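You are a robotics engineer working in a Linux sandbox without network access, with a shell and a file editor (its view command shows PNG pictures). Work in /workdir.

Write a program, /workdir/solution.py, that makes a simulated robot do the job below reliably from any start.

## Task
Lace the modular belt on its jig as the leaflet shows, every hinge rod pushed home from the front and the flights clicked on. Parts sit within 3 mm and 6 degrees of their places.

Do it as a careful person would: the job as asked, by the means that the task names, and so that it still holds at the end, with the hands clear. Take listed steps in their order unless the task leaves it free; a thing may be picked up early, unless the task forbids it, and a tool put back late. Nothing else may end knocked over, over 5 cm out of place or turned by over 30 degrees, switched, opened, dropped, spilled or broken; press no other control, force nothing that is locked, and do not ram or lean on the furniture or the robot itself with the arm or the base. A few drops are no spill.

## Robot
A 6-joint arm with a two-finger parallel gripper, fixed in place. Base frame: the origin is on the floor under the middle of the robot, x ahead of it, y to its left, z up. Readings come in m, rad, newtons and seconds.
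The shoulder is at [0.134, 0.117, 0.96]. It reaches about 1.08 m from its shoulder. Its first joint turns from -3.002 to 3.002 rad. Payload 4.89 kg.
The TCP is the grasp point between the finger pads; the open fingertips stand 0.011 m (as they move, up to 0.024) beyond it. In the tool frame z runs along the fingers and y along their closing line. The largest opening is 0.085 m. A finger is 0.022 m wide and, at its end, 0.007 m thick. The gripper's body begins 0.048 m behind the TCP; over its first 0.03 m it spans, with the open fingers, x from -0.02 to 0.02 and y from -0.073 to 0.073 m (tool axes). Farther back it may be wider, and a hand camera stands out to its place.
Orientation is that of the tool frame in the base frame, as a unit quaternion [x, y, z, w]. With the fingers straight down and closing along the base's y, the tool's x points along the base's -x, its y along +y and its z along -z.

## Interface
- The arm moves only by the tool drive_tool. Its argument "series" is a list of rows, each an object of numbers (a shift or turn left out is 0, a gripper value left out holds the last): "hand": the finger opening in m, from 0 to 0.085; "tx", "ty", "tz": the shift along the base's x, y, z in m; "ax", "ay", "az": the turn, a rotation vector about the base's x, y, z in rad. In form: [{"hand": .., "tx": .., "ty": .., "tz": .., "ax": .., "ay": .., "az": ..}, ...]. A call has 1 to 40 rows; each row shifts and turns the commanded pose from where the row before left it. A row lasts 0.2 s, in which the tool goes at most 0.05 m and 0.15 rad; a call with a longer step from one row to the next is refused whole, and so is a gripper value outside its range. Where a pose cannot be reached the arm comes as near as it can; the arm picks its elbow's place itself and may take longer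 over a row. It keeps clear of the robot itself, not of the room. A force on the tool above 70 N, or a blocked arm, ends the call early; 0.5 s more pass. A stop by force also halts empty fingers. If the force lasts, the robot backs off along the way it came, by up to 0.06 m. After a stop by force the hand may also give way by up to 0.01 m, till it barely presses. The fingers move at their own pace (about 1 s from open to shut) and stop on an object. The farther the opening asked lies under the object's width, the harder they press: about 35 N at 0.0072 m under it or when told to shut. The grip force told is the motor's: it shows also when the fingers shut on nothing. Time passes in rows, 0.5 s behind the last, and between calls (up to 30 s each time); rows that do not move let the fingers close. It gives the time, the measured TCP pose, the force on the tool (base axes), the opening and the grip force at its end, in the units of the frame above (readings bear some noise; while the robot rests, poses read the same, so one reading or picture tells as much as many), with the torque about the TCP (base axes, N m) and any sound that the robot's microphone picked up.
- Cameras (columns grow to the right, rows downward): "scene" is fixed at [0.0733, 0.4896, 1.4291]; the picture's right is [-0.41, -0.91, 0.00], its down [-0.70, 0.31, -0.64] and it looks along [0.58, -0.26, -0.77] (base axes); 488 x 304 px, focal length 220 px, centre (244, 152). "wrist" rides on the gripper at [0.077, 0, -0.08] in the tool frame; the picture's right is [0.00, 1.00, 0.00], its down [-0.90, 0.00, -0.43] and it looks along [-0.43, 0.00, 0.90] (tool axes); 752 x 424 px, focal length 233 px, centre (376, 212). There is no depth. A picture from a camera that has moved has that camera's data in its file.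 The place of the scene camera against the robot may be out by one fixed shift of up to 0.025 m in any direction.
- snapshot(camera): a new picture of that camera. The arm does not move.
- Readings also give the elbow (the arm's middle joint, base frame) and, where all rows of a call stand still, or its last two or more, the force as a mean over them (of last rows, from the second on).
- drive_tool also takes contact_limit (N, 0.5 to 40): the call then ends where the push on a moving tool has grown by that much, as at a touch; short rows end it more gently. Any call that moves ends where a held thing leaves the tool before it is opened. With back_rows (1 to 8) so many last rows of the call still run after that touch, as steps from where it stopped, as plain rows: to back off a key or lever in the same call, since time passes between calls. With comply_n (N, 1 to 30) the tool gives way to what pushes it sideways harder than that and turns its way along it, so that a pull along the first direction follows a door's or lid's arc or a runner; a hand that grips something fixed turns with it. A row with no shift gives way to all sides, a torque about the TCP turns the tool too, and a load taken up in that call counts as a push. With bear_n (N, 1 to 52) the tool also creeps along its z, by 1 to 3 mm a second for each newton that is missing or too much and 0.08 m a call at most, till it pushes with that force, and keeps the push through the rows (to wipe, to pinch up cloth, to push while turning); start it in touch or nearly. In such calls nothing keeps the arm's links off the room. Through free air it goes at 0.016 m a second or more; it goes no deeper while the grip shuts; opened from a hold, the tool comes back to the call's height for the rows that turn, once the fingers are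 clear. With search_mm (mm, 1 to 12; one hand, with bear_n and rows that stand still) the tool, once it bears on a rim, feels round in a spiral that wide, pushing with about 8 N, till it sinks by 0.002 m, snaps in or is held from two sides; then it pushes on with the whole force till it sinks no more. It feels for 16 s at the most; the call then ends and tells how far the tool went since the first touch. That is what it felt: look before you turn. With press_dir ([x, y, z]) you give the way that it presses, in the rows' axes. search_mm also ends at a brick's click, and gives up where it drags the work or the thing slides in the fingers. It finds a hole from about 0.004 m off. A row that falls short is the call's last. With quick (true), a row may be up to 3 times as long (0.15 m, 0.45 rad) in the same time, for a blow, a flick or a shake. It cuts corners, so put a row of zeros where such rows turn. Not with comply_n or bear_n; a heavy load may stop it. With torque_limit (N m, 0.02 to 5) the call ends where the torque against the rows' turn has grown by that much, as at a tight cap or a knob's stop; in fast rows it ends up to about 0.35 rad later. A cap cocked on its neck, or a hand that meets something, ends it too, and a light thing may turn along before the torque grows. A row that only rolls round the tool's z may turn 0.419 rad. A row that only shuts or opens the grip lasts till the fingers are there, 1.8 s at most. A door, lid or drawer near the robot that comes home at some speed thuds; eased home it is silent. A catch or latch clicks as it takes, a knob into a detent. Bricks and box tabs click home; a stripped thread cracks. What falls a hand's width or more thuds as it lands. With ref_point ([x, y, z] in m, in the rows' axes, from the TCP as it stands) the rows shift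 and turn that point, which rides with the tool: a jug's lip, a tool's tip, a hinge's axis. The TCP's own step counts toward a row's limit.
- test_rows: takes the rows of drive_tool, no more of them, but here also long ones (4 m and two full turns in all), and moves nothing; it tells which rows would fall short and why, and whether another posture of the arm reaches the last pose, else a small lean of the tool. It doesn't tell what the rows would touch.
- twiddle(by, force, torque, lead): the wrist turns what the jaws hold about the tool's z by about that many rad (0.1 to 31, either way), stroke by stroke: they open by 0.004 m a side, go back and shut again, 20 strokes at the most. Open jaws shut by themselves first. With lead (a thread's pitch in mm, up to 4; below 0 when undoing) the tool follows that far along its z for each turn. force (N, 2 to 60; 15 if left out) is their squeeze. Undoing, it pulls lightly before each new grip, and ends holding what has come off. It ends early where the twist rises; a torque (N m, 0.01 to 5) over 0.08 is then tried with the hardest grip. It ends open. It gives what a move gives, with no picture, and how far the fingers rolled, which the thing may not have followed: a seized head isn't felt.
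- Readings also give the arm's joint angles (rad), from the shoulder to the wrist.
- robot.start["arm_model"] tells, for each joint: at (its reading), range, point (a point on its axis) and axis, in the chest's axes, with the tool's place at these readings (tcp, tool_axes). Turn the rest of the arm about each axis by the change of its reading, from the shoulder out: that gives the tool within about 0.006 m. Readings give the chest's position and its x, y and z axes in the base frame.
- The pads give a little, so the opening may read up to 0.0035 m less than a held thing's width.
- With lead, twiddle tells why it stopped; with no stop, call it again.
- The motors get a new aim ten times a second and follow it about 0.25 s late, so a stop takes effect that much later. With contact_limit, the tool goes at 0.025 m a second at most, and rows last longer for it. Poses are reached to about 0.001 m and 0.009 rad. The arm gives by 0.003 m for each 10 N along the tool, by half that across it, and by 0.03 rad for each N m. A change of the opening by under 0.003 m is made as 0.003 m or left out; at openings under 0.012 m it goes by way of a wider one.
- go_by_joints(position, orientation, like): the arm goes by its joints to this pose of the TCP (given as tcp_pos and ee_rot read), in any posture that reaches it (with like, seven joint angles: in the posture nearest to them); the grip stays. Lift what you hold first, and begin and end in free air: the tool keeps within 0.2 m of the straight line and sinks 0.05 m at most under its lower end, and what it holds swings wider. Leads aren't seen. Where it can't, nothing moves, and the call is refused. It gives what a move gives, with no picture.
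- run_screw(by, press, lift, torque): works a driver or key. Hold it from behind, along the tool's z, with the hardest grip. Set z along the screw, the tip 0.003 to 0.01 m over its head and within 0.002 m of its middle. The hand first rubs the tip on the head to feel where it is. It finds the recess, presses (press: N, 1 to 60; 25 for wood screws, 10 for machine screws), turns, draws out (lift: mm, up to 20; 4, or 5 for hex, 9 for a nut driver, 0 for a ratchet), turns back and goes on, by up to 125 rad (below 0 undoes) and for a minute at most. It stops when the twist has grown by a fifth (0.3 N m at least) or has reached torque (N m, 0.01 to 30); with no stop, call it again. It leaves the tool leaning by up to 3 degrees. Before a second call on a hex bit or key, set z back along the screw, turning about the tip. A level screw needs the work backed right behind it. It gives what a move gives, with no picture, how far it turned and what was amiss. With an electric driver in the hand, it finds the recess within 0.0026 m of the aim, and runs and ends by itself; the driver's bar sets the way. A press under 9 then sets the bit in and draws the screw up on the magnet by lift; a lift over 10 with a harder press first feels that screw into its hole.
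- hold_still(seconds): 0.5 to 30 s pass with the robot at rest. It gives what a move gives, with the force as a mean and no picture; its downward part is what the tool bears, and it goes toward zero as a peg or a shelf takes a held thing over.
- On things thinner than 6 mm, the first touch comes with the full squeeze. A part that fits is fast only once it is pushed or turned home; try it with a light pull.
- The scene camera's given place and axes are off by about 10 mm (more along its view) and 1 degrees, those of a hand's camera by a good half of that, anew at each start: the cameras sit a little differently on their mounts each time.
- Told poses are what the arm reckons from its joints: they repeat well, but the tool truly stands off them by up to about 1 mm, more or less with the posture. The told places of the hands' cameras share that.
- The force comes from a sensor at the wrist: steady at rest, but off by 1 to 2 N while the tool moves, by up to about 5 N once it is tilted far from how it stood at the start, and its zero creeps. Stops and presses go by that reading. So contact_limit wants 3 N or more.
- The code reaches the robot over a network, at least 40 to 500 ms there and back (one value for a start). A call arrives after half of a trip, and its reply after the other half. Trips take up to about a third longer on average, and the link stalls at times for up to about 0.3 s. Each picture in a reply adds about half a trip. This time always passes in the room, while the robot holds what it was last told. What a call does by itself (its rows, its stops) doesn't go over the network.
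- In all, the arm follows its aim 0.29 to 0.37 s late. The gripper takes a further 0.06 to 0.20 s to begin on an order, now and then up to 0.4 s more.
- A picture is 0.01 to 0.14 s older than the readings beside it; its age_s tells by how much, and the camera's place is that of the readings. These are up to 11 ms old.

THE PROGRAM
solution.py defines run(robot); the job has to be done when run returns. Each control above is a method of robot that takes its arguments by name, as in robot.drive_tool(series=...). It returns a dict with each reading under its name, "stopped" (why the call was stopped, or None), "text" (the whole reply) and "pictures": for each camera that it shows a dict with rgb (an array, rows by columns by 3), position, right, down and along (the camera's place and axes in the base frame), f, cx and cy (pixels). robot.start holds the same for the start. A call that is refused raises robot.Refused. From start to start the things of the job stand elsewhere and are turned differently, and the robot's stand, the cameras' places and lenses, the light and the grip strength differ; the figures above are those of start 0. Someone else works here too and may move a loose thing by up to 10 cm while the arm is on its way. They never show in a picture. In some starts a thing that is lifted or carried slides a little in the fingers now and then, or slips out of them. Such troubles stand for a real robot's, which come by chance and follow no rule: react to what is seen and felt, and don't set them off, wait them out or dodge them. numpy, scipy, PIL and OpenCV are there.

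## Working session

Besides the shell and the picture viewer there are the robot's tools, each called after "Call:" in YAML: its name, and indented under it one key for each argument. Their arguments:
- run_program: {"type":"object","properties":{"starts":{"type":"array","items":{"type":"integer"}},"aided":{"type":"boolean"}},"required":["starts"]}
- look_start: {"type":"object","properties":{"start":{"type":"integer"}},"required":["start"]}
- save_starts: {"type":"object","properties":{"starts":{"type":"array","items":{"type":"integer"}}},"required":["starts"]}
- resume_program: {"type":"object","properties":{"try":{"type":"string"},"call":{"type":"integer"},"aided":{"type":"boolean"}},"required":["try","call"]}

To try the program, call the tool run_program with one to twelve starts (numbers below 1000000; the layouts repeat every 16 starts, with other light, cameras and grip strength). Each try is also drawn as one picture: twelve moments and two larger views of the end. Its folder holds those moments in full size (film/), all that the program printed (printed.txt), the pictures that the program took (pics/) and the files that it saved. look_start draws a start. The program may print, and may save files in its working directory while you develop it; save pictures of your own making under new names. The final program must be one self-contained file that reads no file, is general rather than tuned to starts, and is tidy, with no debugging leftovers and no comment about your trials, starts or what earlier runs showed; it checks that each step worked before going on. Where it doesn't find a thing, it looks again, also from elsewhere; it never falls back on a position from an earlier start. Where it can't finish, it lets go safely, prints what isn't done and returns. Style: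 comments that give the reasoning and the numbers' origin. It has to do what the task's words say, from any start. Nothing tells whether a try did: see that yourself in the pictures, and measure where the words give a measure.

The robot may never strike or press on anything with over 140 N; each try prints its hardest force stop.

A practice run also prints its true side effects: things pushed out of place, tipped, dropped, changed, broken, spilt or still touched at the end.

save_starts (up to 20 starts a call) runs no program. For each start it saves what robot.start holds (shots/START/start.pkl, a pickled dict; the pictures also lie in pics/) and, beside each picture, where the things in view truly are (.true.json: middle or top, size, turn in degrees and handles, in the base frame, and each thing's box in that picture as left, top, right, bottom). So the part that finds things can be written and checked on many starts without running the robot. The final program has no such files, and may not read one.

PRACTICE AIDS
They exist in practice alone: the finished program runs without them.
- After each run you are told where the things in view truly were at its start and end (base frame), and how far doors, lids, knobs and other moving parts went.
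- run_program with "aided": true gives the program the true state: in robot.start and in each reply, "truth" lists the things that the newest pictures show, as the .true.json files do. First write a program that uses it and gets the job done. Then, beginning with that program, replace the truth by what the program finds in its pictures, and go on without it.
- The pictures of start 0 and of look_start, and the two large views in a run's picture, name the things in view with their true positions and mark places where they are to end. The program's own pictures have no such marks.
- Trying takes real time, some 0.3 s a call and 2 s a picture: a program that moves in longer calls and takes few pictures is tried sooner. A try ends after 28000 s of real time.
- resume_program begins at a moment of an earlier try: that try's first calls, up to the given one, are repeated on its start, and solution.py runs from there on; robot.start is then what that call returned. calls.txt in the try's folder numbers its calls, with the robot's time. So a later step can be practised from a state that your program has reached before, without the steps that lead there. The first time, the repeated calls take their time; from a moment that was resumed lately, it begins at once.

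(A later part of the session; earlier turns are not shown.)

```bash
cd /workdir; cat src/a_models.py src/b_vision.py
```

```text
"""Lace the modular belt on its jig, as the leaflet shows.

The leaflet's steps: seven modules go on the jig's teeth, starting at the red comb, plain and
studded by turns, each with its two-knuckle side toward the comb; six rods go into the six
hinges from the front; three flights are clicked onto the studded modules.

Everything is located by fitting the outline of a solid model to the wrist camera's pictures.
The jig doubles as the target on which that camera's mount is calibrated. Parts are measured
again in the fingers before they are set, and each step is checked by sight and by touch.

Poses are 4 x 4 matrices in the base frame, lengths are metres. The parts' sizes are written
in mm; they were measured in close pictures, scaled by the 40 mm pitch on the jig's label.
"""
import itertools

import cv2
import numpy as np
from scipy.spatial.transform import Rotation

MM = 1e-3
DEG = np.pi / 180
UP = np.array([0.0, 0.0, 1.0])


class Trouble(Exception):
    """A step did not work out; the caller looks again and retries, or gives up."""


# ------------------------------------------------------------------------------ geometry

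def pose(shift=(0, 0, 0), turn=(0, 0, 0)):
    T = np.eye(4)
    T[:3, :3] = cv2.Rodrigues(np.array(turn, float))[0]
    T[:3, 3] = shift
    return T


def shift(x=0, y=0, z=0):
    """A pure shift, given in mm."""
    return pose(np.array([x, y, z]) * MM)


def turn(x=0, y=0, z=0):
    """A pure turn, given as a rotation vector in degrees."""
    return pose(turn=np.array([x, y, z]) * DEG)


def inv(T):
    back = np.eye(4)
    back[:3, :3] = T[:3, :3].T
    back[:3, 3] = -T[:3, :3].T @ T[:3, 3]
    return back


def apply(T, points):
    return np.asarray(points, float) @ T[:3, :3].T + T[:3, 3]


def rotvec(R):
    return Rotation.from_matrix(R[:3, :3]).as_rotvec()


def misfit(place, T):
    """How far T lies from a place, in that place's axes: (shift in mm, turn in degrees)."""
    between = inv(place) @ T
    return between[:3, 3] / MM, rotvec(between) / DEG


def within(place, T, mm, degrees):
    off, turned = misfit(place, T)
    return np.linalg.norm(off) <= mm and np.linalg.norm(turned) <= degrees


def bearing(vector):
    """The direction of a vector seen from above, in degrees."""
    return np.arctan2(vector[1], vector[0]) / DEG


def unit(vector):
    return vector / np.linalg.norm(vector)


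def ramp(value, low, high):
    return np.clip((value - low) / (high - low), 0, 1)


# -------------------------------------------------------------------------------- models

def box(x0, x1, y0, y1, z0, z1):
    return np.array(list(itertools.product((x0, x1), (y0, y1), (z0, z1))), float) * MM


def hull(*corner_sets):
    """A convex piece is just its corners; its outline is taken when it is drawn."""
    return np.vstack(corner_sets)


def lathe(profile, axis):
    """A round piece about the y or z axis, from (height, radius) pairs."""
    angles = np.arange(16) * np.pi / 8
    ring = np.array([[r * np.cos(a), r * np.sin(a), h] for h, r in profile for a in angles])
    return (ring if axis == "z" else ring[:, [0, 2, 1]]) * MM


def knuckle(side, y0, y1):
    """A hinge knuckle: 14 mm across, its bore half a pitch from the module's middle."""
    arc = [(20 + 7 * np.cos(a), 7 + 7 * np.sin(a)) for a in np.linspace(-90, 90, 13) * DEG]
    return np.array([[side * x, y, z] for x, z in arc + [(10, 0), (10, 14)]
                     for y in (y0, y1)]) * MM


class Shape:
    """A solid of one colour, made of convex pieces."""

    def __init__(self, name, colour, pieces):
        self.name, self.colour, self.pieces = name, colour, pieces
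        self.corners = np.vstack(pieces)
        self.low, self.high = self.corners.min(0), self.corners.max(0)
        self.middle = (self.low + self.high) / 2

    def resting(self, attitude, gap=0):
        """The pose with this attitude, centred over the origin, `gap` mm above z = 0."""
        x, y, _ = apply(attitude, self.middle)
        return pose([-x, -y, gap * MM - apply(attitude, self.corners)[:, 2].min()]) @ attitude


PITCH = 40          # mm, from the jig's label
BED_HEIGHT = 24     # mm from the bench top to the jig's bed
BENCH_GUESS = 0.74  # m, a usual bench height; only for the first search, the jig gives the rest

# Module: origin under its middle, x toward the three knuckles, y along the hinges.
_LINK = [box(-11.75, 11.75, -27.7, 27.7, 0, 14), knuckle(1, -5.2, 5.2),
         knuckle(1, 17.3, 27.7), knuckle(1, -17.3, -27.7),
         knuckle(-1, 6.45, 16.15), knuckle(-1, -6.45, -16.15)]
_STUD = lathe([(14, 2.9), (17.65, 2.9), (19.35, 1.75)], "z")
PLAIN = Shape("plain module", "blue", _LINK)
STUDDED = Shape("studded module", "white",
                _LINK + [apply(shift(y=y), _STUD) for y in (-18, 18)])
# Rod: origin under the head, y toward the point.
ROD = Shape("rod", "orange", [lathe([(-12.8, 4.6), (-11.8, 5.6), (-1, 5.6), (0, 4.6)], "y"),
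                              lathe([(-1, 2.8), (52, 2.8), (56.1, 1)], "y")])
HEAD = Shape("rod's head", "orange", ROD.pieces[:1])
# Flight: origin under its foot, y along it, z up the chamfered blade.
FLIGHT = Shape("flight", "green",
               [box(-9.85, 9.85, -27.7, 27.7, 0, 8.7),
                hull(box(-2.8, 2.8, -26.3, 26.3, 3, 35.6), box(-1.4, 1.4, -27.7, 27.7, 3, 35.6),
                     box(-1.4, 1.4, -26.3, 26.3, 3, 37))])

# Jig: origin on the bed at the middle tooth, x away from the red comb, y toward the back.
_TOOTH = hull(box(-5.6, 5.6, -9.6, 9.6, 0, 3.1), box(-3.1, 3.1, -6.9, 6.9, 3.1, 7))
TEETH = Shape("teeth", "spot", [apply(shift(x=k * PITCH), _TOOTH) for k in range(-3, 4)])
PLATE = Shape("plate", "not wood", [box(-185.2, 155, -40, 40, -23, -18)])
BED = Shape("bed", "white", [box(-170, 150, -23, 23, -18, 0)])
COMB = Shape("comb", "red", [box(-168, -137, -28, 28, 0, 14)])
COMB_TOP = np.array([-156, 0, 14]) * MM
BOLTS = [Shape("bolt", "dark", [box(x - 7, x + 7, y - 7, y + 7, -18, -11)])
         for x in (-177, 147) for y in (-32, 32)]
JIG = [TEETH, PLATE, BED, COMB] + BOLTS
# Leaflet: origin in the middle of its lower edge; z runs up the sheet, which leans back.
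SHEET = Shape("leaflet", "white", [box(-212, 212, 0, 2, 0, 306)])
SHEET_LEAN = turn(x=-30)
# For keeping clear of it: the sheet with 8 mm to spare, and its foot, in the bench's axes.
PLACARD = Shape("leaflet", "white", [box(-220, 220, -6, 10, 0, 314)])
FOOT = Shape("leaflet's foot", "white", [box(-220, 220, 0, 165, 0, 4)])
# The stretch of the rod rest under one rod, in that rod's frame: floor, rails and their posts.
CRADLE = Shape("rod rest", "dark", [box(-17, 17, 2, 48, -18.6, -14)] + [
    box(-x, x, y, y + 6, -18.6, top) for y in (2, 42) for x, top in ((17, -2.8), (7, 1.5))])
# What the hand needs free round the belt: all that stands higher than a module on the bench.
WORKROOM = Shape("room to work", None, [box(-165, 165, -120, 60, -3, 100)])

# The ways in which a part can be set down: the useful one, then those halfway from upside down.
# A fallen flight lies on its foot's edge and its blade's tip, a rod on its head and its point.
RESTS = {shape: [shape.resting(attitude) for attitude in attitudes] for shape, attitudes in (
    (PLAIN, (turn(), turn(x=90), turn(x=-90))), (STUDDED, (turn(), turn(x=90), turn(x=-90))),
    (ROD, (turn(x=-3),)), (FLIGHT, (turn(), turn(y=104), turn(y=-104))))}
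# A flight may also lie with its blade on the jig's plate, or stand on that blade.
FLIGHT_LIES = [FLIGHT.resting(turn(y=angle)) for angle in (0, 104, 90, 180)]
CRADLED_ROD = ROD.resting(turn(), gap=13)

# The finished belt in the jig's frame, in the leaflet's order. A hinge lies half a pitch
# behind a module, 7 mm up; a rod is home when its head meets the 56 mm wide belt.
BELT = ([((PLAIN, STUDDED)[k % 2], shift(x=(k - 3) * PITCH)) for k in range(7)]
        + [(ROD, shift((k - 2.5) * PITCH, -28, 7)) for k in range(6)]
        + [(FLIGHT, shift((k - 3) * PITCH, 0, 14)) for k in (1, 3, 5)])


def finger_length(opening):
    """How far the fingertips stand beyond the TCP (mm): they swing on an arc as they shut.

    The ends are the robot's data; the values between were felt on the bench top.
    """
    return float(np.interp(opening / MM, (11, 20, 40, 56, 70, 85), (24.3, 24, 22.7, 20, 16.5, 11)))


def hand_pieces(opening):
    """The fingers, their links and the palm in the tool frame, as the wrist camera sees them."""
    gap, tip = opening / MM / 2, finger_length(opening)
    side = [box(-11, 11, gap, gap + 7.5, tip - 38, tip),
            hull(box(-8, 8, gap + 7, gap + 13, tip - 5, tip - 4),
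                 box(-8, 8, gap + 7, gap + 17, tip - 42, tip - 41)),
            hull(box(-14, 14, gap + 3, gap + 14, tip - 46, tip - 36),
                 box(-20, 20, gap + 2, gap + 14, tip - 58, tip - 57),
                 box(-20, 20, 6, 20, -76, -75)),
            hull(box(-14, 14, gap + 10, gap + 32, tip - 54, tip - 42),
                 box(-14, 14, 25, 50 + gap / 2, -76, -75))]
    return side + [piece * [1, -1, 1] for piece in side] + [box(-30, 30, -38, 38, -76, -62)]


# -------------------------------------------------------------------------------- vision

# The colour maps below are ratios between channels, taken after the bench's pine has been
# scaled to this tone; that takes out brightness and colour cast.
PINE = np.array([210.0, 170.0, 115.0])
NEAR = 20 * MM  # nothing nearer to the lens than this is drawn


def pine_mask(rgb):
    hue, saturation, value = cv2.split(cv2.cvtColor(rgb, cv2.COLOR_RGB2HSV))
    return (hue > 10) & (hue < 25) & (saturation > 55) & (saturation < 170) & (value > 70)


def sample(image, pixels):
    """The image at fractional pixels, which are given as an array (rows, columns, 2)."""
    pixels = np.asarray(pixels, np.float32)
    return cv2.remap(image, pixels[..., 0], pixels[..., 1], cv2.INTER_CUBIC,
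                     borderMode=cv2.BORDER_REPLICATE)


def paint(size, outlines):
    """A mask (rows, columns) that is 1 inside the convex hull of each set of pixels."""
    mask = np.zeros(size, np.uint8)
    for pixels in outlines:
        sixteenths = np.round(np.clip(pixels, -20000, 20000) * 16).astype(np.int32)
        cv2.fillConvexPoly(mask, cv2.convexHull(sixteenths), 1, cv2.LINE_8, 4)
    return mask


def grow(mask, pixels):
    return cv2.dilate(mask, cv2.getStructuringElement(cv2.MORPH_ELLIPSE, (2 * pixels + 1,) * 2))


class View:
    """One picture, with the pose of the camera that took it."""

    def __init__(self, picture, mount=np.eye(4)):
        raw = np.ascontiguousarray(picture["rgb"], np.uint8)
        self.pine = pine_mask(raw)
        gain = PINE / np.median(raw[self.pine], 0) if self.pine.mean() > 0.02 else 1
        self.rgb = (raw * gain).astype(np.float32)
        self.size = raw.shape[:2]
        self.focal = picture["f"]
        self.centre = np.array([picture["cx"], picture["cy"]]) - 0.5
        axes = np.stack([picture["right"], picture["down"], picture["along"]], 1)
        self.told = pose(picture["position"], rotvec(axes))
        self.camera = self.told @ mount
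        self.blocked = np.zeros(self.size, np.uint8)
        self.maps = {}

    def colour(self, name):
        """A map from 0 to 1 of how surely each pixel has this colour.

        Each ramp spans the gap between a part's own ratio and that of its nearest
        look-alike: the jig's steel for blue, the floor for green, shaded pine for orange.
        """
        if name not in self.maps:
            r, g, b = cv2.split(self.rgb + 4)
            rules = {
                "blue": lambda: ramp((b - r) / (b + r), 0.16, 0.32),
                "green": lambda: ramp((g - np.maximum(r, b)) / (g + np.maximum(r, b)), 0.06, 0.2),
                "orange": lambda: ramp((r - g) / (r + g), 0.15, 0.23) * ramp(g / b, 1.1, 1.4),
                "red": lambda: ramp((r - g) / (r + g), 0.1, 0.22) * ramp(g / b, 1.35, 1.15),
                "not wood": lambda: ramp(b / r, 0.62, 0.85),
                "white": lambda: (self.colour("not wood") * ramp(g, 60, 110)
                                  * ramp(np.maximum(b, g) / r, 1.7, 1.4)),
                "dark": lambda: ramp(g, 120, 70),
                # Darker than its surroundings, however the steel bed happens to shine.
                "spot": lambda: ramp(g / cv2.morphologyEx(g, cv2.MORPH_CLOSE, np.ones((41, 41))),
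                                     0.85, 0.55),
            }
            self.maps[name] = rules[name]().astype(np.float32)
        return self.maps[name]

    def lens(self, seen):
        """Pixels of points given in the camera's frame."""
        return seen[..., :2] / np.maximum(seen[..., 2:], 5 * MM) * self.focal + self.centre

    def pixels(self, points):
        return self.lens(apply(inv(self.camera), points))

    def on_level(self, pixels, height):
        """Where the rays through these pixels meet a level plane."""
        slopes = (np.asarray(pixels, float) - self.centre) / self.focal
        rays = np.concatenate([slopes, np.ones_like(slopes[..., :1])], -1) @ self.camera[:3, :3].T
        eye = self.camera[:3, 3]
        return eye + rays * (height - eye[2]) / np.minimum(rays[..., 2:], -1e-3)

    def lookup(self, image, points, otherwise):
        """An image's values where these points appear, `otherwise` outside the picture."""
        pixels = self.pixels(points)
        seen = self.inside(pixels)
        column, row = np.moveaxis(np.round(pixels * seen[..., None]).astype(int), -1, 0)
        return np.where(seen, image[row, column], otherwise)

    def cover(self, pieces):
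        """The mask of convex pieces given in the base frame."""
        outlines = []
        for piece in pieces:
            seen = apply(inv(self.camera), piece)
            # What reaches behind the lens is cut off just before it.
            ahead, behind = seen[seen[:, 2] > NEAR], seen[seen[:, 2] <= NEAR][:, None]
            cuts = ahead + (behind - ahead) * (ahead[:, 2:] - NEAR) / (ahead - behind)[..., 2:]
            if len(ahead):
                outlines.append(self.lens(np.vstack([ahead, cuts.reshape(-1, 3)])))
        return paint(self.size, outlines)

    def inside(self, pixels, margin=0):
        return ((pixels >= margin) & (pixels <= np.array(self.size[::-1]) - 1 - margin)).all(-1)


def placed(shape, T):
    return [apply(T, piece) for piece in shape.pieces]


def outline(view, to_camera, shape, blocked):
    """Points along a shape's visible outline: (model points, pixels, outward normals)."""
    rims = []
    for piece in shape.pieces:
        seen = apply(to_camera, piece)
        if seen[:, 2].min() > NEAR:
            pixels = view.lens(seen)
            order = cv2.convexHull(pixels.astype(np.float32), returnPoints=False)[:, 0]
            sides = np.roll(pixels[order], -1, 0) - pixels[order]
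            lengths = np.linalg.norm(sides, axis=1) + 1e-9
            normals = sides[:, ::-1] * [1, -1] / lengths[:, None]
            rims.append((piece[order], seen[order, 2], pixels[order], sides, lengths, normals))
    found = [np.zeros((0, 7))]
< truncated lines 337-379 >
...steps[best[1]] + 0.5 * fine, merit[best] > 0


class Fit:
    """Fits a pose so that a model's outline falls on the edges of one or more pictures.

    `layers` lists (view, shape, mask of hidden pixels). The pose may move from `guess` along
    and about the axes of `frame`; `spread` gives the expected size of these six moves (mm and
    degrees) and `mount_spread` that of the camera's on its mount. A last unknown takes up
    the fraction of a pixel by which blur fattens or thins every outline.
    """
    NOISE = 0.5  # pixels; more than one edge's own scatter, since neighbours err together

    def __init__(self, layers, guess, frame, spread, reaches=(5, 4, 3, 2, 2, 1.5),
                 mount_spread=(0,) * 6, start=(0,) * 6):
        self.guess, self.frame = guess, frame
        self.scale = np.r_[spread, mount_spread, 0.3]
        free = np.flatnonzero(self.scale)
        x = np.r_[start, np.zeros(7)]
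        self.support = self.count = 0
        for reach in reaches:
            edges, total = self._edges(x, layers, reach)
            if sum(len(edge[1]) for edge in edges) < 8:
                self.support = 0
                break
            for _ in range(3):
                errors = self._errors(x, edges)
                slopes = np.stack([self._errors(x + 0.01 * np.eye(13)[k], edges) - errors
                                   for k in free], 1) * 100 / self.NOISE
                weighted = slopes.T / (1 + (errors / (0.3 * reach)) ** 2)
                prior = self.scale[free] ** -2.0
                x[free] -= np.linalg.solve(weighted @ slopes + np.diag(prior),
                                           weighted @ errors / self.NOISE + prior * x[free])
            self.count = int((abs(self._errors(x, edges)) < 0.8).sum())
            self.support = self.count / total
        self.moved = x[:6]
        self.pose, self.mount = self._poses(x)

    def _poses(self, x):
        moved = self.frame @ pose(x[:3] * MM, x[3:6] * DEG) @ inv(self.frame) @ self.guess
        return moved, pose(x[6:9] * MM, x[9:12] * DEG)

    def _edges(self, x, layers, reach):
        T, mount = self._poses(x)
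        edges, total = [], 0
        for view, shape, hidden in layers:
            points, pixels, normals = outline(view, inv(view.camera @ mount) @ T, shape, hidden)
            if len(points):
                off, good = find_edges(view, shape.colour, pixels, normals, reach)
                edges.append((view, points[good], normals[good],
                              ((pixels * normals).sum(1) + off)[good]))
                total += len(points)
        return edges, total

    def _errors(self, x, edges):
        T, mount = self._poses(x)
        return np.concatenate([
            (view.lens(apply(inv(view.camera @ mount) @ T, points)) * normals).sum(1) + x[12] - at
            for view, points, normals, at in edges])


def agreement(view, shape, T, hidden):
    """How well a part's colour fills its silhouette and stops there.

    Gives the share that is filled, the share of a rim round it that has the colour too, and
    the share of the silhouette that is in view at all.
    """
    pixels = view.pixels(apply(T, shape.corners))
    body = view.cover(placed(shape, T))
    rim = grow(body, 4) - grow(body, 1)
    likeness = view.colour(shape.colour)
    seen, seen_rim = (body > 0) & (hidden == 0), (rim > 0) & (hidden == 0)
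    if seen.sum() < 20 or not seen_rim.any():
        return 0.0, 1.0, 0.0
    return (likeness[seen].mean(), likeness[seen_rim].mean(),
            seen.sum() / body.sum() * view.inside(pixels).mean())


def match_silhouettes(view, shape, signs, window, guesses):
    """Slides each guess's silhouette over a window of the picture.

    `signs` is +1 on the part's colour, -1 off it and 0 where the picture is hidden. Gives
    (score, pose) for each guess, the best first.
    """
    zoom = min(1.0, 36 / np.ptp(view.pixels(apply(guesses[0], shape.corners)), axis=0).max())
    corner = np.array(window[:2], float)
    warp = np.c_[np.eye(2) * zoom, -corner * zoom]
    patch = cv2.warpAffine(signs, warp, tuple(np.ceil((window[2:] - corner) * zoom).astype(int)))
    results = []
    for T in guesses:
        pieces = [view.pixels(piece) * zoom for piece in placed(shape, T)]
        low = np.vstack(pieces).min(0) - 3
        size = np.ceil(np.vstack(pieces).max(0) - low + 4).astype(int)[::-1]
        if (size > patch.shape).any():
            continue
        body = paint(size, [piece - low for piece in pieces])
        kernel = 2.0 * body - grow(body, 2)
        scores = cv2.matchTemplate(patch, kernel.astype(np.float32), cv2.TM_CCORR)
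        _, best, _, at = cv2.minMaxLoc(scores)
        middle = apply(T, shape.middle)
        moved = view.on_level(view.pixels(middle) + corner + (np.array(at) - low) / zoom, middle[2])
        results.append((best / abs(kernel).sum(), pose(moved - middle) @ T))
    return sorted(results, key=lambda result: -result[0])


def settle(view, shape, guess, hidden, spread=(20, 20, 0.5, 0.5, 0.5, 20)):
    """Fits a part that rests on something level: it is free to slide and turn, little more."""
    return Fit([(view, shape, hidden)], guess, pose(apply(guess, shape.middle)), spread)


def merit(view, shape, fit, hidden):
    """From 0 to 1: how surely the picture shows this part at the fitted pose."""
    filled, spilt, visible = agreement(view, shape, fit.pose, hidden)
    return (filled - spilt) * (0.4 + 0.6 * fit.support) * ramp(visible, 0.45, 0.7)


def find_parts(view, shape, bench, hidden, wanted):
    """All parts of one shape that rest on the bench where `wanted(point)`: [(merit, pose)]."""
    likeness = view.colour(shape.colour) * (hidden == 0)
    signs = ((2 * likeness - 1) * (hidden == 0)).astype(np.float32)
    count, labels, blobs, middles = cv2.connectedComponentsWithStats(
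        (likeness > 0.5).astype(np.uint8))
    found = []
    for label in sorted(range(1, count), key=lambda label: -blobs[label, 4]):
        left, top, width, height, area = blobs[label]
        spot = view.on_level(middles[label], bench + 10 * MM) - 10 * MM * UP
        if area < 20 or not wanted(spot):
            continue
        body = view.cover(placed(shape, pose(spot) @ RESTS[shape][0]))
        if not 0.25 * body.sum() < area < 6 * body.sum():
            continue
        pad = 0.6 * np.ptp(view.pixels(spot + shape.corners), axis=0).max() + 6
        window = np.array([left - pad, top - pad, left + width + pad, top + height + pad])
        rests = FLIGHT_LIES if shape is FLIGHT else RESTS[shape][:1]
        if shape is ROD:
            # A rod's size hardly tells its height, but the grey of the rest round it does.
            blob = (labels == label).astype(np.uint8)
            around = (grow(blob, 7) > grow(blob, 2)) & (hidden == 0)
            if view.colour("not wood")[around].sum() > around.sum() / 4:
                rests = [CRADLED_ROD]
        # A thin rod misses its silhouette sooner than a broad part does, when turned.
        guesses = [pose(spot) @ turn(z=yaw) @ rest for rest in rests
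                   for yaw in range(0, 360, 6 if shape is ROD else 10)]
        # One blob may be two parts that touch in the picture.
        for _ in range(1 + (area > 1.4 * body.sum())):
            fits, tried = [], []
            for score, T in match_silhouettes(view, shape, signs, window, guesses):
                if score < 0.35 or len(tried) == 4:
                    break
                if not any(within(other, T, 6, 13) for other in tried):
                    tried.append(T)
                    fit = settle(view, shape, T, hidden)
                    fits.append((merit(view, shape, fit, hidden), fit.pose))
            best = max(fits, key=lambda result: result[0], default=(0, None))
            if best[0] < 0.45:
                break
            found.append(best)
            signs[grow(view.cover(placed(shape, best[1])), 1) > 0] = -0.5
    return found


def guess_stray(sights, shape, cloud):
    """Rough poses, the best first, at which a part falls on its colour in all the pictures.

    Many random poses round the likeliest points of `cloud` each feel their own way uphill.
    """
    def likeness(points):
        return np.mean([view.lookup(image, points, 0) for view, image in signs], 0)

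    def score(spots, turns):
        return likeness(spots[:, None] + inner @ turns.as_matrix().transpose(0, 2, 1)).mean(1)

    signs = [(view, cv2.GaussianBlur((2 * view.colour(shape.colour) - 1) * (hidden == 0), (0, 0), 1))
             for view, hidden in sights]
    weights = np.maximum(likeness(cloud) - 0.2, 0) ** 2
    if not weights.any():
        return []
    dice = np.random.default_rng(0)
    chords = np.vstack([dice.choice(piece, (100 // len(shape.pieces), 2)) for piece in shape.pieces])
    share = dice.uniform(0.1, 0.9, (len(chords), 1))
    inner = chords[:, 0] * share + chords[:, 1] * (1 - share) - shape.middle
    spots = dice.choice(cloud, 1500, p=weights / weights.sum())
    turns = Rotation.from_quat(dice.normal(size=(1500, 4)))
    scores = score(spots, turns)
    for rounds, stride, kept in ((16, 4, 400), (40, 2, 120), (60, 1, 120)):  # strides in mm
        for _ in range(rounds):
            steps = dice.normal(size=(2, len(spots), 3)) * stride
            new_spots, new_turns = spots + steps[0] * MM, Rotation.from_rotvec(steps[1] / 30) * turns
            new_scores = score(new_spots, new_turns)
            up = new_scores > scores
            spots[up], turns[up], scores[up] = new_spots[up], new_turns[up], new_scores[up]
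        best = np.argsort(-scores)[:kept]
        spots, turns, scores = spots[best], turns[best], scores[best]
    return [pose(spot, vector) @ pose(-shape.middle) for spot, vector in zip(spots, turns.as_rotvec())]


def find_stray(sights, shape, cloud):
    """A part that lies any way up among these points: (merit, pose), or None.

    `sights` lists (view, mask of the pixels that tell nothing) from several sides.
    """
    layers = [(view, shape, hidden) for view, hidden in sights]
    tried, found = [], []
    for T in guess_stray(sights, shape, cloud):
        if len(tried) < 10 and not any(look_alike(shape, other, T, 5) for other in tried):
            tried.append(T)
            fit = Fit(layers, T, pose(apply(T, shape.middle)), (8, 8, 8, 15, 15, 15),
                      (8, 6, 4, 3, 2, 2, 1.5))
            filled, spilt, _ = np.median([agreement(view, shape, fit.pose, hidden)
                                          for view, hidden in sights], 0)
            found.append((fit.count * (filled - spilt), fit.support * (filled - spilt), fit.pose))
    return max(found, key=lambda result: result[0])[1:] if found else None


def look_alike(shape, one, other, mm):
    """Whether each piece at one pose has a piece at the other within so many mm."""
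    middles = np.array([piece.mean(0) for piece in shape.pieces])
    if len(middles) < 3:
        # Two middles in a line say too little; a flight's ends and a rod's point add to them.
        middles = np.vstack([middles, shape.middle * [1, 0, 1] + np.outer([shape.low[1], shape.high[1]], [0, 1, 0])])
    gaps = np.linalg.norm(apply(one, middles)[:, None] - apply(other, middles), axis=2)
    return gaps.min(1).max() < mm * MM


def best_probed(view, probes, spots, yaws):
    """The level pose at which sets of probe points fall best on their colours: (score, pose).

    `probes` lists (points, colour, sign); the score runs from 0 to 1.
    """
    best = (0.0, None)
    probes = [(points, np.where(view.blocked, 0.4, 0.5 + sign * (view.colour(colour) - 0.5)))
              for points, colour, sign in probes]
    for yaw in yaws:
        scores = np.mean([view.lookup(image, spots[:, None] + apply(turn(z=yaw), points), 0.4).mean(1)
                          for points, image in probes], 0)
        if scores.max() > best[0]:
            best = scores.max(), pose(spots[scores.argmax()]) @ turn(z=yaw)
    return best


def grid(xs, ys, zs):
    return np.array(list(itertools.product(xs, ys, zs)), float) * MM


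def jig_layers(view, jig, others=()):
    """The outlines that locate the jig: its teeth on the bed and its plate on the bench."""
    def hidden(shapes):
        pieces = [piece for shape in shapes for piece in placed(shape, jig)]
        return view.blocked | grow(view.cover(pieces + list(others)), 3)
    return [(view, TEETH, hidden([COMB])), (view, PLATE, hidden([COMB, BED] + BOLTS))]


def spot_jig(view, combs, yaws):
    """The jig's pose, or None, given some places for the top of its comb and some yaws."""
    teeth = np.arange(-3, 4) * PITCH
    probes = [(grid(teeth, (-3, 0, 3), [5]), "spot", 1),
              (grid(teeth + PITCH / 2, (-14, 0, 14), [0]), "white", 1),
              (grid(teeth, (-34, 34), [-18]), "dark", 1),
              (grid((-163, -156), (-20, 0, 20), [14]), "red", 1),
              (hull(grid(teeth, (-50, 50), [-24]), grid([168], (-20, 0, 20), [-24])),
               "not wood", -1)]
    probes = [(points - COMB_TOP, colour, sign) for points, colour, sign in probes]
    score, T = best_probed(view, probes, combs, yaws)
    if score < 0.62:
        return None
    T = T @ pose(-COMB_TOP)
    fit = Fit(jig_layers(view, T), T, T, (20, 20, 20, 0, 0, 5), (6, 5, 4, 3, 2, 2))
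    return fit.pose if fit.support > 0.5 else None


def find_jig(view):
    """The jig's pose from one picture, or None. Each red patch is tried as its comb."""
    _, _, blobs, middles = cv2.connectedComponentsWithStats(
        (view.colour("red") > 0.4).astype(np.uint8))
    middles = middles[1:][np.argsort(-blobs[1:, 4])[:8]]
    near = range(-15, 16, 5)
    for rise in (0, -0.03, 0.03, -0.06, 0.06) if len(middles) else ():
        level = BENCH_GUESS + rise + BED_HEIGHT * MM + COMB_TOP[2]
        combs = (view.on_level(middles, level)[:, None] + grid(near, near, [0])).reshape(-1, 3)
        jig = spot_jig(view, combs, range(0, 360, 2))
        if jig is not None:
            # The teeth look alike one pitch along; only the comb tells which is which.
            filled, _, visible = agreement(view, COMB, jig, view.blocked)
            if filled > 0.45 and visible > 0.8:
                return jig
    return None


def find_leaflet(view, jig):
    """The leaflet's pose, or None. It stands behind the jig, facing about the same way."""
    along, rise = np.linspace(-195, 195, 9), np.linspace(15, 150, 4)
    probes = [(apply(SHEET_LEAN, grid(along, [0], [12])), "white", 1),
              (apply(SHEET_LEAN, grid((-200, 200), [0], rise)), "white", 1),
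              (grid(along, [-14], [0]), "white", -1),
              (apply(SHEET_LEAN, grid((-230, 230), [0], rise)), "white", -1)]
    spots = apply(jig, grid(range(-300, 301, 12), range(80, 501, 12), [-BED_HEIGHT]))
    score, T = best_probed(view, probes, spots, bearing(jig[:, 0]) + np.arange(-39, 40, 3))
    if score < 0.7:
        return None
    return Fit([(view, SHEET, view.blocked)], T @ SHEET_LEAN, T, (15, 15, 0, 1, 0, 3)).pose
```

```bash
cd /workdir; sed -n 120,175p src/b_vision.py; cat src/c_arm.py
```

```text
        seen = apply(to_camera, piece)
        if seen[:, 2].min() > NEAR:
            pixels = view.lens(seen)
            order = cv2.convexHull(pixels.astype(np.float32), returnPoints=False)[:, 0]
            sides = np.roll(pixels[order], -1, 0) - pixels[order]
            lengths = np.linalg.norm(sides, axis=1) + 1e-9
            normals = sides[:, ::-1] * [1, -1] / lengths[:, None]
            rims.append((piece[order], seen[order, 2], pixels[order], sides, lengths, normals))
    found = [np.zeros((0, 7))]
    for rim in rims:
        corners, depths, starts, sides, lengths, normals = rim
        marks = np.r_[0, np.cumsum(lengths)]
        along = np.arange(1, marks[-1], max(1.5, marks[-1] / 250))
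        i = np.searchsorted(marks, along) - 1
        j = (i + 1) % len(corners)
        share = (along - marks[i]) / lengths[i]
        pixels = starts[i] + sides[i] * share[:, None]
        keep = view.inside(pixels, 4)
        # Blur rounds sharp corners off, and where two pieces meet there is no outline.
        for mark in marks[:-1][(normals * np.roll(normals, 1, 0)).sum(1) < 0.7]:
            keep &= abs((along - mark + marks[-1] / 2) % marks[-1] - marks[-1] / 2) > 1.2
        for other in rims:
            if other is not rim:
                beyond = (pixels + 1.5 * normals[i]) @ other[5].T - (other[2] * other[5]).sum(1)
                keep &= beyond.max(1) > 0.5
        share = (share * depths[i] / (share * depths[i] + (1 - share) * depths[j]))[:, None]
        found.append(np.c_[corners[i] * (1 - share) + corners[j] * share, pixels, normals[i]][keep])
    found = np.vstack(found)
    column, row = np.round(found[:, 3:5]).astype(int).T
    found = found[blocked[row, column] == 0]
    return found[:, :3], found[:, 3:5], found[:, 5:]


def find_edges(view, colour, pixels, normals, reach):
    """How far along each normal the picture's edge lies (pixels), and whether there is one.

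    The edge is the steepest change in the picture at which the part's colour ends.
    """
    steps = np.arange(-reach - 2.5, reach + 2.6, 0.5)
    lines = pixels[:, None] + normals[:, None] * steps[:, None]
    across = (normals[:, ::-1] * [-0.7, 0.7])[:, None]
    profile = sum(sample(view.rgb, lines + k * across) for k in (-1, 0, 1)) / 3
    likeness = sample(view.colour(colour), lines)
    slope = np.linalg.norm(profile[:, 2:] - profile[:, :-2], axis=2)
    before, here, after = slope[:, 2:-4], slope[:, 3:-3], slope[:, 4:-2]
    ends = np.clip(likeness[:, :-8] - likeness[:, 8:], 0, 1)
    steps = steps[4:-4]
    merit = here * ends * ((here > before) & (here >= after) & (ends > 0.25) & (here > 5))
    best = np.arange(len(pixels)), (merit * np.exp(-0.5 * (steps / (reach + 0.5)) ** 2)).argmax(1)
    bend = np.minimum(before[best] - 2 * here[best] + after[best], -1e-6)
    fine = np.clip((before[best] - after[best]) / (2 * bend), -0.5, 0.5)
    return steps[best[1]] + 0.5 * fine, merit[best] > 0


class Fit:
    """Fits a pose so that a model's outline falls on the edges of one or more pictures.
# ----------------------------------------------------------------------------------- arm

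# The arm's build, read off its joint model: the first joint's axis at shoulder height, the
# two long links, and the wrist's three offsets.
SHOULDER = np.array([0.06, 0, 0.96])
UPPER_ARM, FOREARM, SIDESTEP, WRIST, HAND = 0.425, 0.392, 0.134, 0.1, 0.242
ROLL_LIMIT = 172 * DEG  # the last joint stops at 175 degrees
WIDE = 85 * MM
LENS = np.array([77, 0, -80]) * MM  # the wrist camera's place in the tool frame


def hand_down(position, heading, tilt=0):
    """The tool pointing down, its camera looking toward `heading` (degrees).

    A positive tilt swings the fingers forward and so brings the camera lower.
    """
    return pose(position) @ turn(z=heading) @ turn(y=180 - tilt)


def vantages(spot, distance, heading, slant):
    """Tool poses that show a spot from so many mm away, the best first.

    Best is to look toward `heading`, `slant` degrees off the vertical. The line of sight runs
    15 degrees off the tool's axis, through the part of the picture that the hand leaves free.
    """
    sight = apply(turn(y=-15), UP)
    wanted = apply(turn(z=heading) @ turn(y=180 - slant), UP)
    choices = []
    for aside, tilt in itertools.product(range(-180, 180, 30), range(-60, 31, 15)):
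        T = hand_down(spot, heading + aside, tilt) @ pose(-LENS - distance * MM * sight)
        miss = np.linalg.norm(T[:3, :3] @ sight - wanted) / DEG
        choices.append((miss + abs(tilt) / 4 + abs(aside) / 15, T))
    return [T for _, T in sorted(choices, key=lambda choice: choice[0])]


def raised(T, mm):
    return shift(z=mm) @ T


class Posture:
    """How the arm stands, elbow up, when its tool is at T."""

    def __init__(self, T):
        self.tool = T
        along = T[:3, 2]
        wrist = T[:3, 3] - HAND * along
        out = wrist - SHOULDER
        radius = max(np.hypot(*out[:2]), SIDESTEP)
        left = turn(z=bearing(out) - np.arcsin(SIDESTEP / radius) / DEG)[:3, 1]
        axis = unit(np.cross(along, left))
        self.unrolled = np.stack([-axis, np.cross(axis, along), along], 1)
        self.roll = np.arctan2(*(T[:3, 0] @ self.unrolled)[1::-1])
        self.joints = wrist - np.array([0 * axis, WRIST * axis, WRIST * axis + SIDESTEP * left])
        reach = self.joints[2] - SHOULDER
        span = np.linalg.norm(reach)
        bend = np.clip((UPPER_ARM ** 2 + span ** 2 - FOREARM ** 2) / (2 * UPPER_ARM * span), -1, 1)
        lean = np.arccos(reach[2] / span) - np.arccos(bend)
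        # Stretched out, the elbow keeps a reserve; leaning back by 0.2 rad, the upper arm may
        # meet the robot's body; a tool that points along `left` is a singularity.
        self.possible = (radius > 0.3 and span < UPPER_ARM + FOREARM - 6 * MM and lean > -0.17
                         and abs(self.roll) < ROLL_LIMIT and abs(along @ left) < 0.95)

    def balls(self):
        """The wrist's housings and the forearm's end as (x, y, z, radius), drawn generously."""
        forearm = self.joints[2] + 0.1 * unit(SHOULDER - self.joints[2])
        cap = self.joints[0] - 0.02 * self.tool[:3, 2]
        return np.c_[np.vstack([self.joints, forearm, cap]), np.full(5, 0.065)]


def hand_balls(opening):
    """The hand as (x, y, z, radius) in the tool frame.

    The fingers are points on their surface, since they must go within millimetres of things.
    """
    gap, tip = opening / MM / 2, finger_length(opening)
    side = np.vstack([
        np.c_[grid(np.linspace(-11, 11, 6), (gap, gap + 7.5), tip - np.r_[0:40:6]), np.zeros(84)],
        np.c_[grid((-8, 0, 8), [gap + 13], tip - np.r_[5:40:10]), np.zeros(12)],
        np.array([[0, gap + 16, tip - 48, 18], [0, 55, -60, 24]]) * MM])
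    body = [[0, 0, z, 42] for z in (-90, -115, -140, -165, -190)]
    # The camera and its bracket stand out on one side, the gripper's plug on the other.
    fittings = [[81, 0, -92, 24], [50, 0, -105, 24], [-38, 0, -92, 21], [-38, 0, -114, 21]]
    return np.vstack([side, side * [1, -1, 1, 1], np.array(body + fittings) * MM])


def part_balls(shape, T):
    """Points on the edges and faces of the box round a part, at radius zero."""
    points = np.array(list(itertools.product(*np.linspace(shape.low, shape.high, 4).T)))
    return np.c_[apply(T, points), np.zeros(len(points))]


class Obstacles:
    """A level floor and the boxes round the pieces of some solids, given as (shape, pose)."""

    def __init__(self, floor, solids):
        self.floor = floor
        boxes = [(inv(T), piece.min(0), piece.max(0)) for shape, T in solids
                 for piece in shape.pieces]
        self.turns = np.array([back[:3, :3].T for back, _, _ in boxes]).reshape(-1, 3, 3)
        self.shifts = np.array([back[:3, 3] - (low + high) / 2
                                for back, low, high in boxes]).reshape(-1, 1, 3)
        self.halves = np.array([(high - low) / 2 for _, low, high in boxes]).reshape(-1, 1, 3)

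    def gap(self, balls):
        """The least distance (mm) from these balls to any obstacle."""
        beyond = abs(balls[:, :3] @ self.turns + self.shifts) - self.halves
        distances = np.linalg.norm(np.maximum(beyond, 0), axis=2) + np.minimum(beyond.max(2), 0)
        return (np.vstack([distances, balls[:, 2] - self.floor]) - balls[:, 3]).min() / MM

    def room(self, T, balls):
        """The gap left by the wrist and by balls that ride on the tool at T, if T is in reach."""
        posture = Posture(T)
        if not posture.possible:
            return -np.inf
        return self.gap(np.vstack([posture.balls(), np.c_[apply(T, balls[:, :3]), balls[:, 3]]]))


def glide(start, goal):
    """Poses from start to goal, the TCP going straight and the last joint turning evenly.

    The shortest turn of the tool will not do: it often leads through that joint's stop.
    """
    first, last = Posture(start).roll, Posture(goal).roll
    off, _ = misfit(start, goal)
    count = 1 + int(max(np.linalg.norm(off) / 35, abs(last - first) / 0.12,
                        np.linalg.norm(goal[:3, 2] - start[:3, 2]) / 0.12))
    poses = []
    for share in np.arange(1, count) / count:
        T = start + share * (goal - start)
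        T[:3, 2] = unit(T[:3, 2])
        T[:3, :3] = Posture(T).unrolled
        poses.append(T @ pose(turn=(0, 0, first + share * (last - first))))
    return poses + [goal]


def plan_route(start, goal, obstacles, balls, margin=12):
    """The lowest clear way from start to goal, as legs of poses, or None.

    A part that is carried low comes to no harm if it slips out. Where the direct way is
    barred, the route rises, and then also draws in toward the robot, away from the leaflet.
    """
    def via(T, height, inward):
        outward = unit((T[:3, 3] - SHOULDER) * [1, 1, 0])
        return pose((height - T[2, 3]) * UP - inward * MM * outward) @ T

    leaving, arriving = (obstacles.room(T, balls) for T in (start, goal))
    if arriving < 0:
        return None
    needs = min(margin, leaving - 1), margin, min(margin, arriving - 1)
    detours = itertools.product((0, 15, 40, 70, 120, 190), (0, 60, 130, 220, -100))
    for rise, inward in sorted(detours, key=lambda detour: 2 * detour[0] + abs(detour[1])):
        height = max(start[2, 3], goal[2, 3]) + rise * MM
        corners = [start, via(start, height, inward), via(goal, height, inward), goal]
        legs = [glide(a, b) for a, b in zip(corners, corners[1:])]
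        if all(obstacles.room(T, balls) >= need for leg, need in zip(legs, needs) for T in leg):
            return legs
    return None


def rows_between(start, goal, pace=45):
    """Rows of drive_tool for a straight move, each of at most `pace` mm and 0.14 rad."""
    step = np.r_[goal[:3, 3] - start[:3, 3], rotvec(goal @ inv(start))]
    count = 1 + int(max(np.linalg.norm(step[:3]) / MM / pace, np.linalg.norm(step[3:]) / 0.14))
    return [dict(zip(("tx", "ty", "tz", "ax", "ay", "az"), (step / count).tolist()))] * count


class Arm:
    """The robot's moves, each reckoned from its latest reading."""
    REST = [{"tz": 0.0}] * 2  # two still rows outlast the 0.37 s by which the arm lags

    def __init__(self, robot):
        self.robot = robot
        self.reading = robot.start
        self.snaps = 0  # how often the microphone has heard something snap home
        self.holds = 0  # the width of the part in the fingers

    @property
    def pose(self):
        return pose(self.reading["tcp_pos"], Rotation.from_quat(self.reading["ee_rot"]).as_rotvec())

    @property
    def width(self):
        return self.reading["grip_width"]

    def drive(self, rows, **options):
        """Runs the rows; False if something stopped them."""
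        for first in range(0, len(rows), 40):
            self.reading = self.robot.drive_tool(series=rows[first:first + 40], **options)
            self.snaps += any(word in str(self.reading.get("heard")) for word in ("snap", "click"))
            if "left the tool" in self.reading["text"] or self.width < self.holds - 3 * MM:
                self.holds = 0
                raise Trouble("a part slipped out of the fingers")
            if self.reading["stopped"]:
                return False
        return True

    def follow(self, legs):
        rows, here = [], self.pose
        for leg in legs:
            if not within(here, leg[-1], 0.5, 0.5):
                for T in leg:
                    rows += rows_between(here, T)
                    here = T
                rows += self.REST
        if not self.drive(rows) or not within(here, self.pose, 8, 4):
            raise Trouble("the arm was held up on its way")

    def move(self, goal, tolerance=2.0):
        """Goes straight to the goal through free air, correcting till within so many mm.

        The joints' dead band is about half a millimetre, so finer aims are not always met.
        """
        for _ in range(3):
            if within(goal, self.pose, tolerance, 0.5):
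                return
            if not self.drive(rows_between(self.pose, goal, 20) + self.REST):
                raise Trouble("the arm was held up on its way")

    def feel(self, goal, newtons, pace):
        """Goes straight toward the goal until something pushes back with so many newtons.

        The arm is left slack. Gives how far it ended short of the goal (mm).
        """
        way = unit(goal[:3, 3] - self.pose[:3, 3])
        stopped = not self.drive(rows_between(self.pose, goal, pace), contact_limit=newtons)
        short = (goal[:3, 3] - self.pose[:3, 3]) @ way / MM
        if not stopped and short > 2:
            self.drive(rows_between(goal, self.pose) + self.REST)
        return short

    def search(self, way, newtons):
        """Feels round for a hole within 3 mm, pushes into it, and leaves the arm slack."""
        self.drive(self.REST, bear_n=newtons, search_mm=3, press_dir=way.tolist())
        # The arm gives by at least 0.15 mm for each newton.
        for _ in range(3):
            force = np.array(self.reading["force"])
            if np.linalg.norm(force) > 4:
                self.drive(rows_between(pose(), pose(0.15 * MM * force)) + self.REST)

    def grip(self, opening):
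        self.holds = 0
        if abs(opening - self.width) > 3 * MM:
            self.drive([{"hand": float(opening)}] + self.REST)
```

```bash
cd /workdir; cat src/d_cell.py
```

```text
# --------------------------------------------------------------------- knowing the bench

HEADROOM = 33  # mm; with a route's margin the hand passes over a standing flight it hasn't seen
SURE = 0.6     # the merit from which a sight counts; a clear one has 0.8 or more


class Part:
    """A part's pose and how sure that is; `studied` if it was measured from several sides."""

    def __init__(self, shape, T, quality=1.0, studied=False):
        self.shape, self.pose, self.quality, self.studied = shape, T, quality, studied

    @property
    def middle(self):
        return apply(self.pose, self.shape.middle)

    @property
    def upright(self):
        """Within a few degrees of the way in which it goes into the belt."""
        return abs(self.pose[2, 1]) < 0.1 if self.shape is ROD else self.pose[2, 2] > 0.997


def first_found(results):
    return next((result for result in results if result is not None), None)


class Cell:
    """The arm, its camera, and what they have found out about the bench."""

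    def __init__(self, robot):
        self.robot, self.arm = robot, Arm(robot)
        self.mount = np.eye(4)  # the wrist camera's true pose, from its told one
        self.jig = self.leaflet = None
        self.loose = []    # parts that lie about
        self.cradles = []  # poses of the rod rest's stretches
        self.belt = set()  # the entries of BELT that are in place
        self.ground = []   # points that are known to lie on the bench
        self.shunned = []  # points near which nothing is to be put down
        self.held = None   # the part in the fingers, with its pose in the tool frame

    @property
    def level(self):
        """The height of the bench top."""
        return BENCH_GUESS if self.jig is None else self.jig[2, 3] - BED_HEIGHT * MM

    def place(self, index):
        return self.jig @ BELT[index][1]

    def bench_spot(self, x, y):
        """A point on the bench top, given in the jig's frame (mm)."""
        return apply(self.jig, np.array([x, y, -BED_HEIGHT]) * MM)

    def fixtures(self):
        """The jig, the belt so far and the leaflet, as (shape, pose)."""
        solids = [] if self.jig is None else [(shape, self.jig) for shape in JIG]
        if self.leaflet is not None:
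            solids += [(PLACARD, self.leaflet), (FOOT, self.leaflet @ inv(SHEET_LEAN))]
        return solids + [(BELT[index][0], self.place(index)) for index in self.belt]

    def solids(self, without=None):
        """All that is known to be on the bench."""
        return (self.fixtures() + [(CRADLE, T) for T in self.cradles]
                + [(part.shape, part.pose) for part in self.loose if part is not without])

    def obstacles(self, without=None, headroom=0):
        return Obstacles(self.level + headroom * MM, self.solids(without))

    def route(self, goals):
        """The way to the first of these tool poses that the arm can get to, or None."""
        obstacles, balls = self.obstacles(headroom=HEADROOM), hand_balls(self.arm.width)
        if self.held:
            balls = np.vstack([balls, part_balls(self.held.shape, self.held.pose)])
        return first_found(plan_route(self.arm.pose, goal, obstacles, balls) for goal in goals)

    def travel(self, goal):
        legs = self.route([goal])
        if legs is None:
            raise Trouble("there is no clear way for the arm")
        self.arm.follow(legs)

    def look(self, slack=3):
        """A new wrist picture, with the hand masked out and `slack` pixels round it."""
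        view = View(self.robot.snapshot(camera="wrist")["pictures"]["wrist"], self.mount)
        hand = [apply(self.arm.pose, piece) for piece in hand_pieces(self.arm.width)]
        view.blocked = grow(view.cover(hand), slack)
        return view

    def views(self, stations, slack=3):
        """Yields a picture from each station in reach; a station lists tool poses that will do."""
        for station in stations:
            legs = self.route(station)
            if legs:
                self.arm.follow(legs)
                yield self.look(slack)

    def station(self, x, y, z, heading=90, tilt=0):
        """A station in the jig's frame (mm and degrees); heading 90 looks to the back."""
        return [self.jig @ hand_down(np.array([x, y, z]) * MM, heading, tilt)]

    def survey(self):
        """Finds the jig and the leaflet, and calibrates the camera's mount."""
        self.arm.grip(WIDE)
        # Uncalibrated, the camera may see its own fingers 14 pixels from where they belong.
        self.jig = first_found(find_jig(view) for view in self.views(self.overviews(), 14))
        if self.jig is None:
            raise Trouble("the jig is nowhere to be seen")
        self.locate_leaflet(14)
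        self.calibrate()
        self.locate_leaflet()
        self.ground = [*apply(self.jig, PLATE.corners),
                       *apply(self.leaflet, grid((-212, 212), [0], [0]))]

    def overviews(self):
        """Stations from which to seek the jig: first toward the bench's wood, then all round.

        They keep to the robot's side of the bench, above the height of the leaflet.
        """
        scene = View(self.robot.start["pictures"]["scene"])
        wood = scene.on_level(np.argwhere(scene.pine)[:, ::-1], BENCH_GUESS) - SHOULDER
        wood = wood[np.hypot(*wood[:, :2].T) < 1.1]
        ahead = bearing(np.median(wood, 0)) if len(wood) else 0
        for tilt, aside in itertools.product((25, 10), (0, 25, -25, 60, -60, 100, -100)):
            spot = apply(turn(z=ahead + aside), [0.53, 0, 0.1]) + SHOULDER
            yield [hand_down(spot, ahead + aside, tilt)]

    def locate_leaflet(self, slack=3):
        """The leaflet is the one tall thing within the arm's reach."""
        stations = [self.station(x, -90, 220, tilt=35) for x in (0, -120, 120)]
        seen = first_found(find_leaflet(view, self.jig) for view in self.views(stations, slack))
        if seen is None and self.leaflet is None:
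            raise Trouble("the leaflet is nowhere to be seen")
        self.leaflet = self.leaflet if seen is None else seen

    def calibrate(self):
        """Fits the jig's pose and the camera's mount to close pictures from several sides.

        Turning the hand shows the mount's sideways errors, tilting it the one along the tool.
        """
        stations = [self.station(*station) for station in (
            (0, 0, 130, 90), (0, -10, 80, 90, 25), (-40, 0, 80, 180), (-20, 0, 80, 180, -25),
            (0, 20, 80, 90, -25), (20, 0, 80, 0, -25), (40, 0, 80, 0))]
        near = range(-21, 22, 3)
        combs = apply(self.jig, COMB_TOP) + grid(near, near, range(-15, 16, 5))
        yaws = bearing(self.jig[:, 0]) + np.arange(-3, 4)
        sights = [(view, spot_jig(view, combs, yaws)) for view in self.views(stations, 14)]
        sights = [(view, jig) for view, jig in sights if jig is not None]
        if len(sights) < 4:
            raise Trouble("the jig was seen from too few sides to calibrate the camera")
        # First the mount's shift alone: each sight of the jig is off by it, turned as the
        # camera was. That brings all outlines near enough their edges for one joint fit.
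        slopes = np.vstack([np.c_[np.eye(3), -view.camera[:3, :3]] for view, _ in sights])
        offsets = np.concatenate([jig[:3, 3] - self.jig[:3, 3] for _, jig in sights])
        moved = np.linalg.lstsq(np.vstack([slopes, 0.1 * np.eye(6)]), np.r_[offsets, np.zeros(6)],
                                rcond=None)[0]
        guess = pose(self.jig[:3, 3] + moved[:3]) @ turn(z=bearing(sights[0][1][:, 0]))
        for view, _ in sights:
            view.camera = view.camera @ pose(moved[3:])
        fit = Fit([layer for view, _ in sights for layer in jig_layers(view, guess)], guess, guess,
                  (10, 10, 10, 0.1, 0.1, 2), (6, 5, 4, 3, 2, 2, 1.5), (8, 8, 8, 1, 1, 1))
        if fit.support < 0.5:
            raise Trouble("the pictures of the jig do not agree")
        self.jig, self.mount = fit.pose, self.mount @ pose(moved[3:]) @ fit.mount

    def mask(self, view, solids, spare=2):
        """The pixels of the hand and of these solids, with some to spare."""
        pieces = [piece for shape, T in solids for piece in placed(shape, T)]
        return view.blocked | grow(view.cover(pieces), spare)

    def hidden(self, view):
        """The pixels in which one picture cannot tell a loose part; the plate is dark and low."""
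        return self.mask(view, [(shape, T) for shape, T in self.fixtures() if shape is not PLATE])

    def missing(self, shape):
        """How many parts of this shape the belt still lacks."""
        return sum(BELT[index][0] is shape for index in range(len(BELT)) if index not in self.belt)

    def note_parts(self, view, shapes):
        """Adds the parts in this picture to the loose ones; the clearer sight of each counts."""
        def wanted(spot):
            # Farther off than 50 degrees from straight down, another station sees it better.
            off = spot - view.camera[:3, 3]
            return np.hypot(*off[:2]) < -1.2 * off[2] and np.linalg.norm(spot - SHOULDER) < 1.15

        hidden = self.hidden(view)
        for shape in shapes:
            for quality, T in find_parts(view, shape, self.level, hidden, wanted):
                part = Part(shape, T, quality)
                twins = [other for other in self.loose if other.shape is shape
                         and np.linalg.norm(other.middle - part.middle) < 22 * MM]
                if all(other.quality < quality for other in twins):
                    self.loose = [other for other in self.loose if other not in twins] + [part]

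    def take_stock(self):
        """Looks the bench over, outward from the jig, until all missing parts have been seen."""
        def best(shape):
            parts = [part for part in self.loose if part.shape is shape]
            return sorted(parts, key=lambda part: -part.quality)[:self.missing(shape)]

        shapes = [shape for shape in RESTS if self.missing(shape)]
        # One picture covers some 500 by 250 mm.
        spots = ((0, -40), (280, -60), (250, 150), (0, 150), (-270, 160), (-290, -40), (-480, 50),
                 (-450, 270), (-260, 350), (-130, 80), (130, 80), (300, 330), (480, 120),
                 (450, -130), (130, -160), (-140, -160))
        stations = (vantages(self.bench_spot(*spot), 250, bearing(self.jig[:, 1]), 15)
                    for spot in spots)
        for view in self.views(stations):
            self.note_parts(view, shapes)
            if all(sum(part.quality > SURE for part in best(shape)) == self.missing(shape)
                   for shape in shapes):
                break
        self.loose = [part for shape in shapes for part in best(shape)]
        self.ground += [part.middle for part in self.loose if part.quality > 0.7]
        cradles = [part.pose for part in self.loose if part.shape is ROD and not part.studied
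                   and part.middle[2] > self.level + 12 * MM]
        new = [T for T in cradles if not any(within(old, T, 8, 10) for old in self.cradles)]
        # Several rods that have all moved show that their rest has.
        if len(new) == len(cradles) > 1:
            self.cradles = cradles

    def inspect(self, part):
        """Measures a loose part afresh from where the hand is; it may have been moved."""
        view = self.look()
        hidden = self.hidden(view)
        fit = settle(view, part.shape, part.pose, hidden)
        sights = [(merit(view, part.shape, fit, hidden), fit.pose)]
        if sights[0][0] < 0.8:
            sights += find_parts(view, part.shape, self.level, hidden,
                                 lambda spot: np.hypot(*(spot - part.middle)[:2]) < 20 * MM)
        part.quality, T = max(sights, key=lambda sight: sight[0])
        if part.quality < SURE:
            raise Trouble(f"a {part.shape.name} is no longer where it was")
        part.pose = T

    def study(self, shape, spot):
        """Seeks a part within 90 mm of a spot from three sides, and adds it to the loose ones.

        A part that fell may lie any way up, on the jig or on other parts.
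        """
        spot = np.r_[spot[:2], self.level + 20 * MM]
        # The leaflet has pictures of all the parts; bare steel passes for white.
        alike = [(other, T) for other, T in self.solids() if other.colour == shape.colour
                 or other in (PLACARD, FOOT) or (other is CRADLE and shape is STUDDED)]
        stations = (vantages(spot, 170, bearing(spot - SHOULDER) + side, 30)
                    for side in (0, 120, -120))
        sights = [(view, self.mask(view, alike, 1)) for view in self.views(stations)]
        near = range(-90, 91, 4)
        found = len(sights) > 1 and find_stray(sights, shape,
                                               spot + grid(near, near, range(-16, 50, 4)))
        if not found or found[0] < 0.3:
            return
        T = found[1]
        if shape is ROD:
            # A rod looks the same however it is rolled; its x is taken to be level.
            across = unit(np.cross(T[:3, 1], UP + [1e-6, 0, 0]))
            T[:3, :3] = np.stack([across, T[:3, 1], np.cross(across, T[:3, 1])], 1)
        self.loose.append(Part(shape, T, studied=True))

    def restock(self):
        """After a trouble: studies the parts in doubt, then accounts for all the others."""
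        doubtful = [part for part in self.loose if part.quality < SURE]
        known = [part for part in self.loose if part not in doubtful]
        self.loose = list(known)
        for part in doubtful:
            self.study(part.shape, part.middle)
        self.loose = [part for part in self.loose if part.studied]
        self.take_stock()
        for part in [part for part in self.loose if not part.studied]:
            if not any(old.shape is part.shape and look_alike(old.shape, old.pose, part.pose, 7)
                       for old in known):
                self.loose.remove(part)
                self.study(part.shape, part.middle)
        hideouts = [self.bench_spot(x, 0) for x in (0, -130, 130)]
        for shape, spot in itertools.product(RESTS, hideouts + [T[:3, 3] for T in self.cradles[1::3]]):
            if sum(part.shape is shape for part in self.loose) < self.missing(shape):
                self.study(shape, spot)

    def seated(self, view, index):
        """How far a part of the belt lies from its place (mm), or None if it isn't seen there."""
        shape, place = BELT[index][0], self.place(index)
        over = [(BELT[other][0], self.place(other)) for other in self.belt
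                if other != index and BELT[other][0] is not ROD and shape is not FLIGHT]
        hidden = self.mask(view, over + [(COMB, self.jig)], 1)
        if shape is ROD:
            shape = HEAD
            fit = Fit([(view, shape, hidden)], place, place, (1, 4, 0.5, 0, 0, 0), (9, 6, 4, 2, 1.5))
        else:
            fit = Fit([(view, shape, hidden)], place, place, (1,) * 6, (3, 2, 1.5))
        filled, _, _ = agreement(view, shape, fit.pose, hidden)
        return fit.moved[:3] if filled > 0.6 and fit.support > 0.42 else None
```

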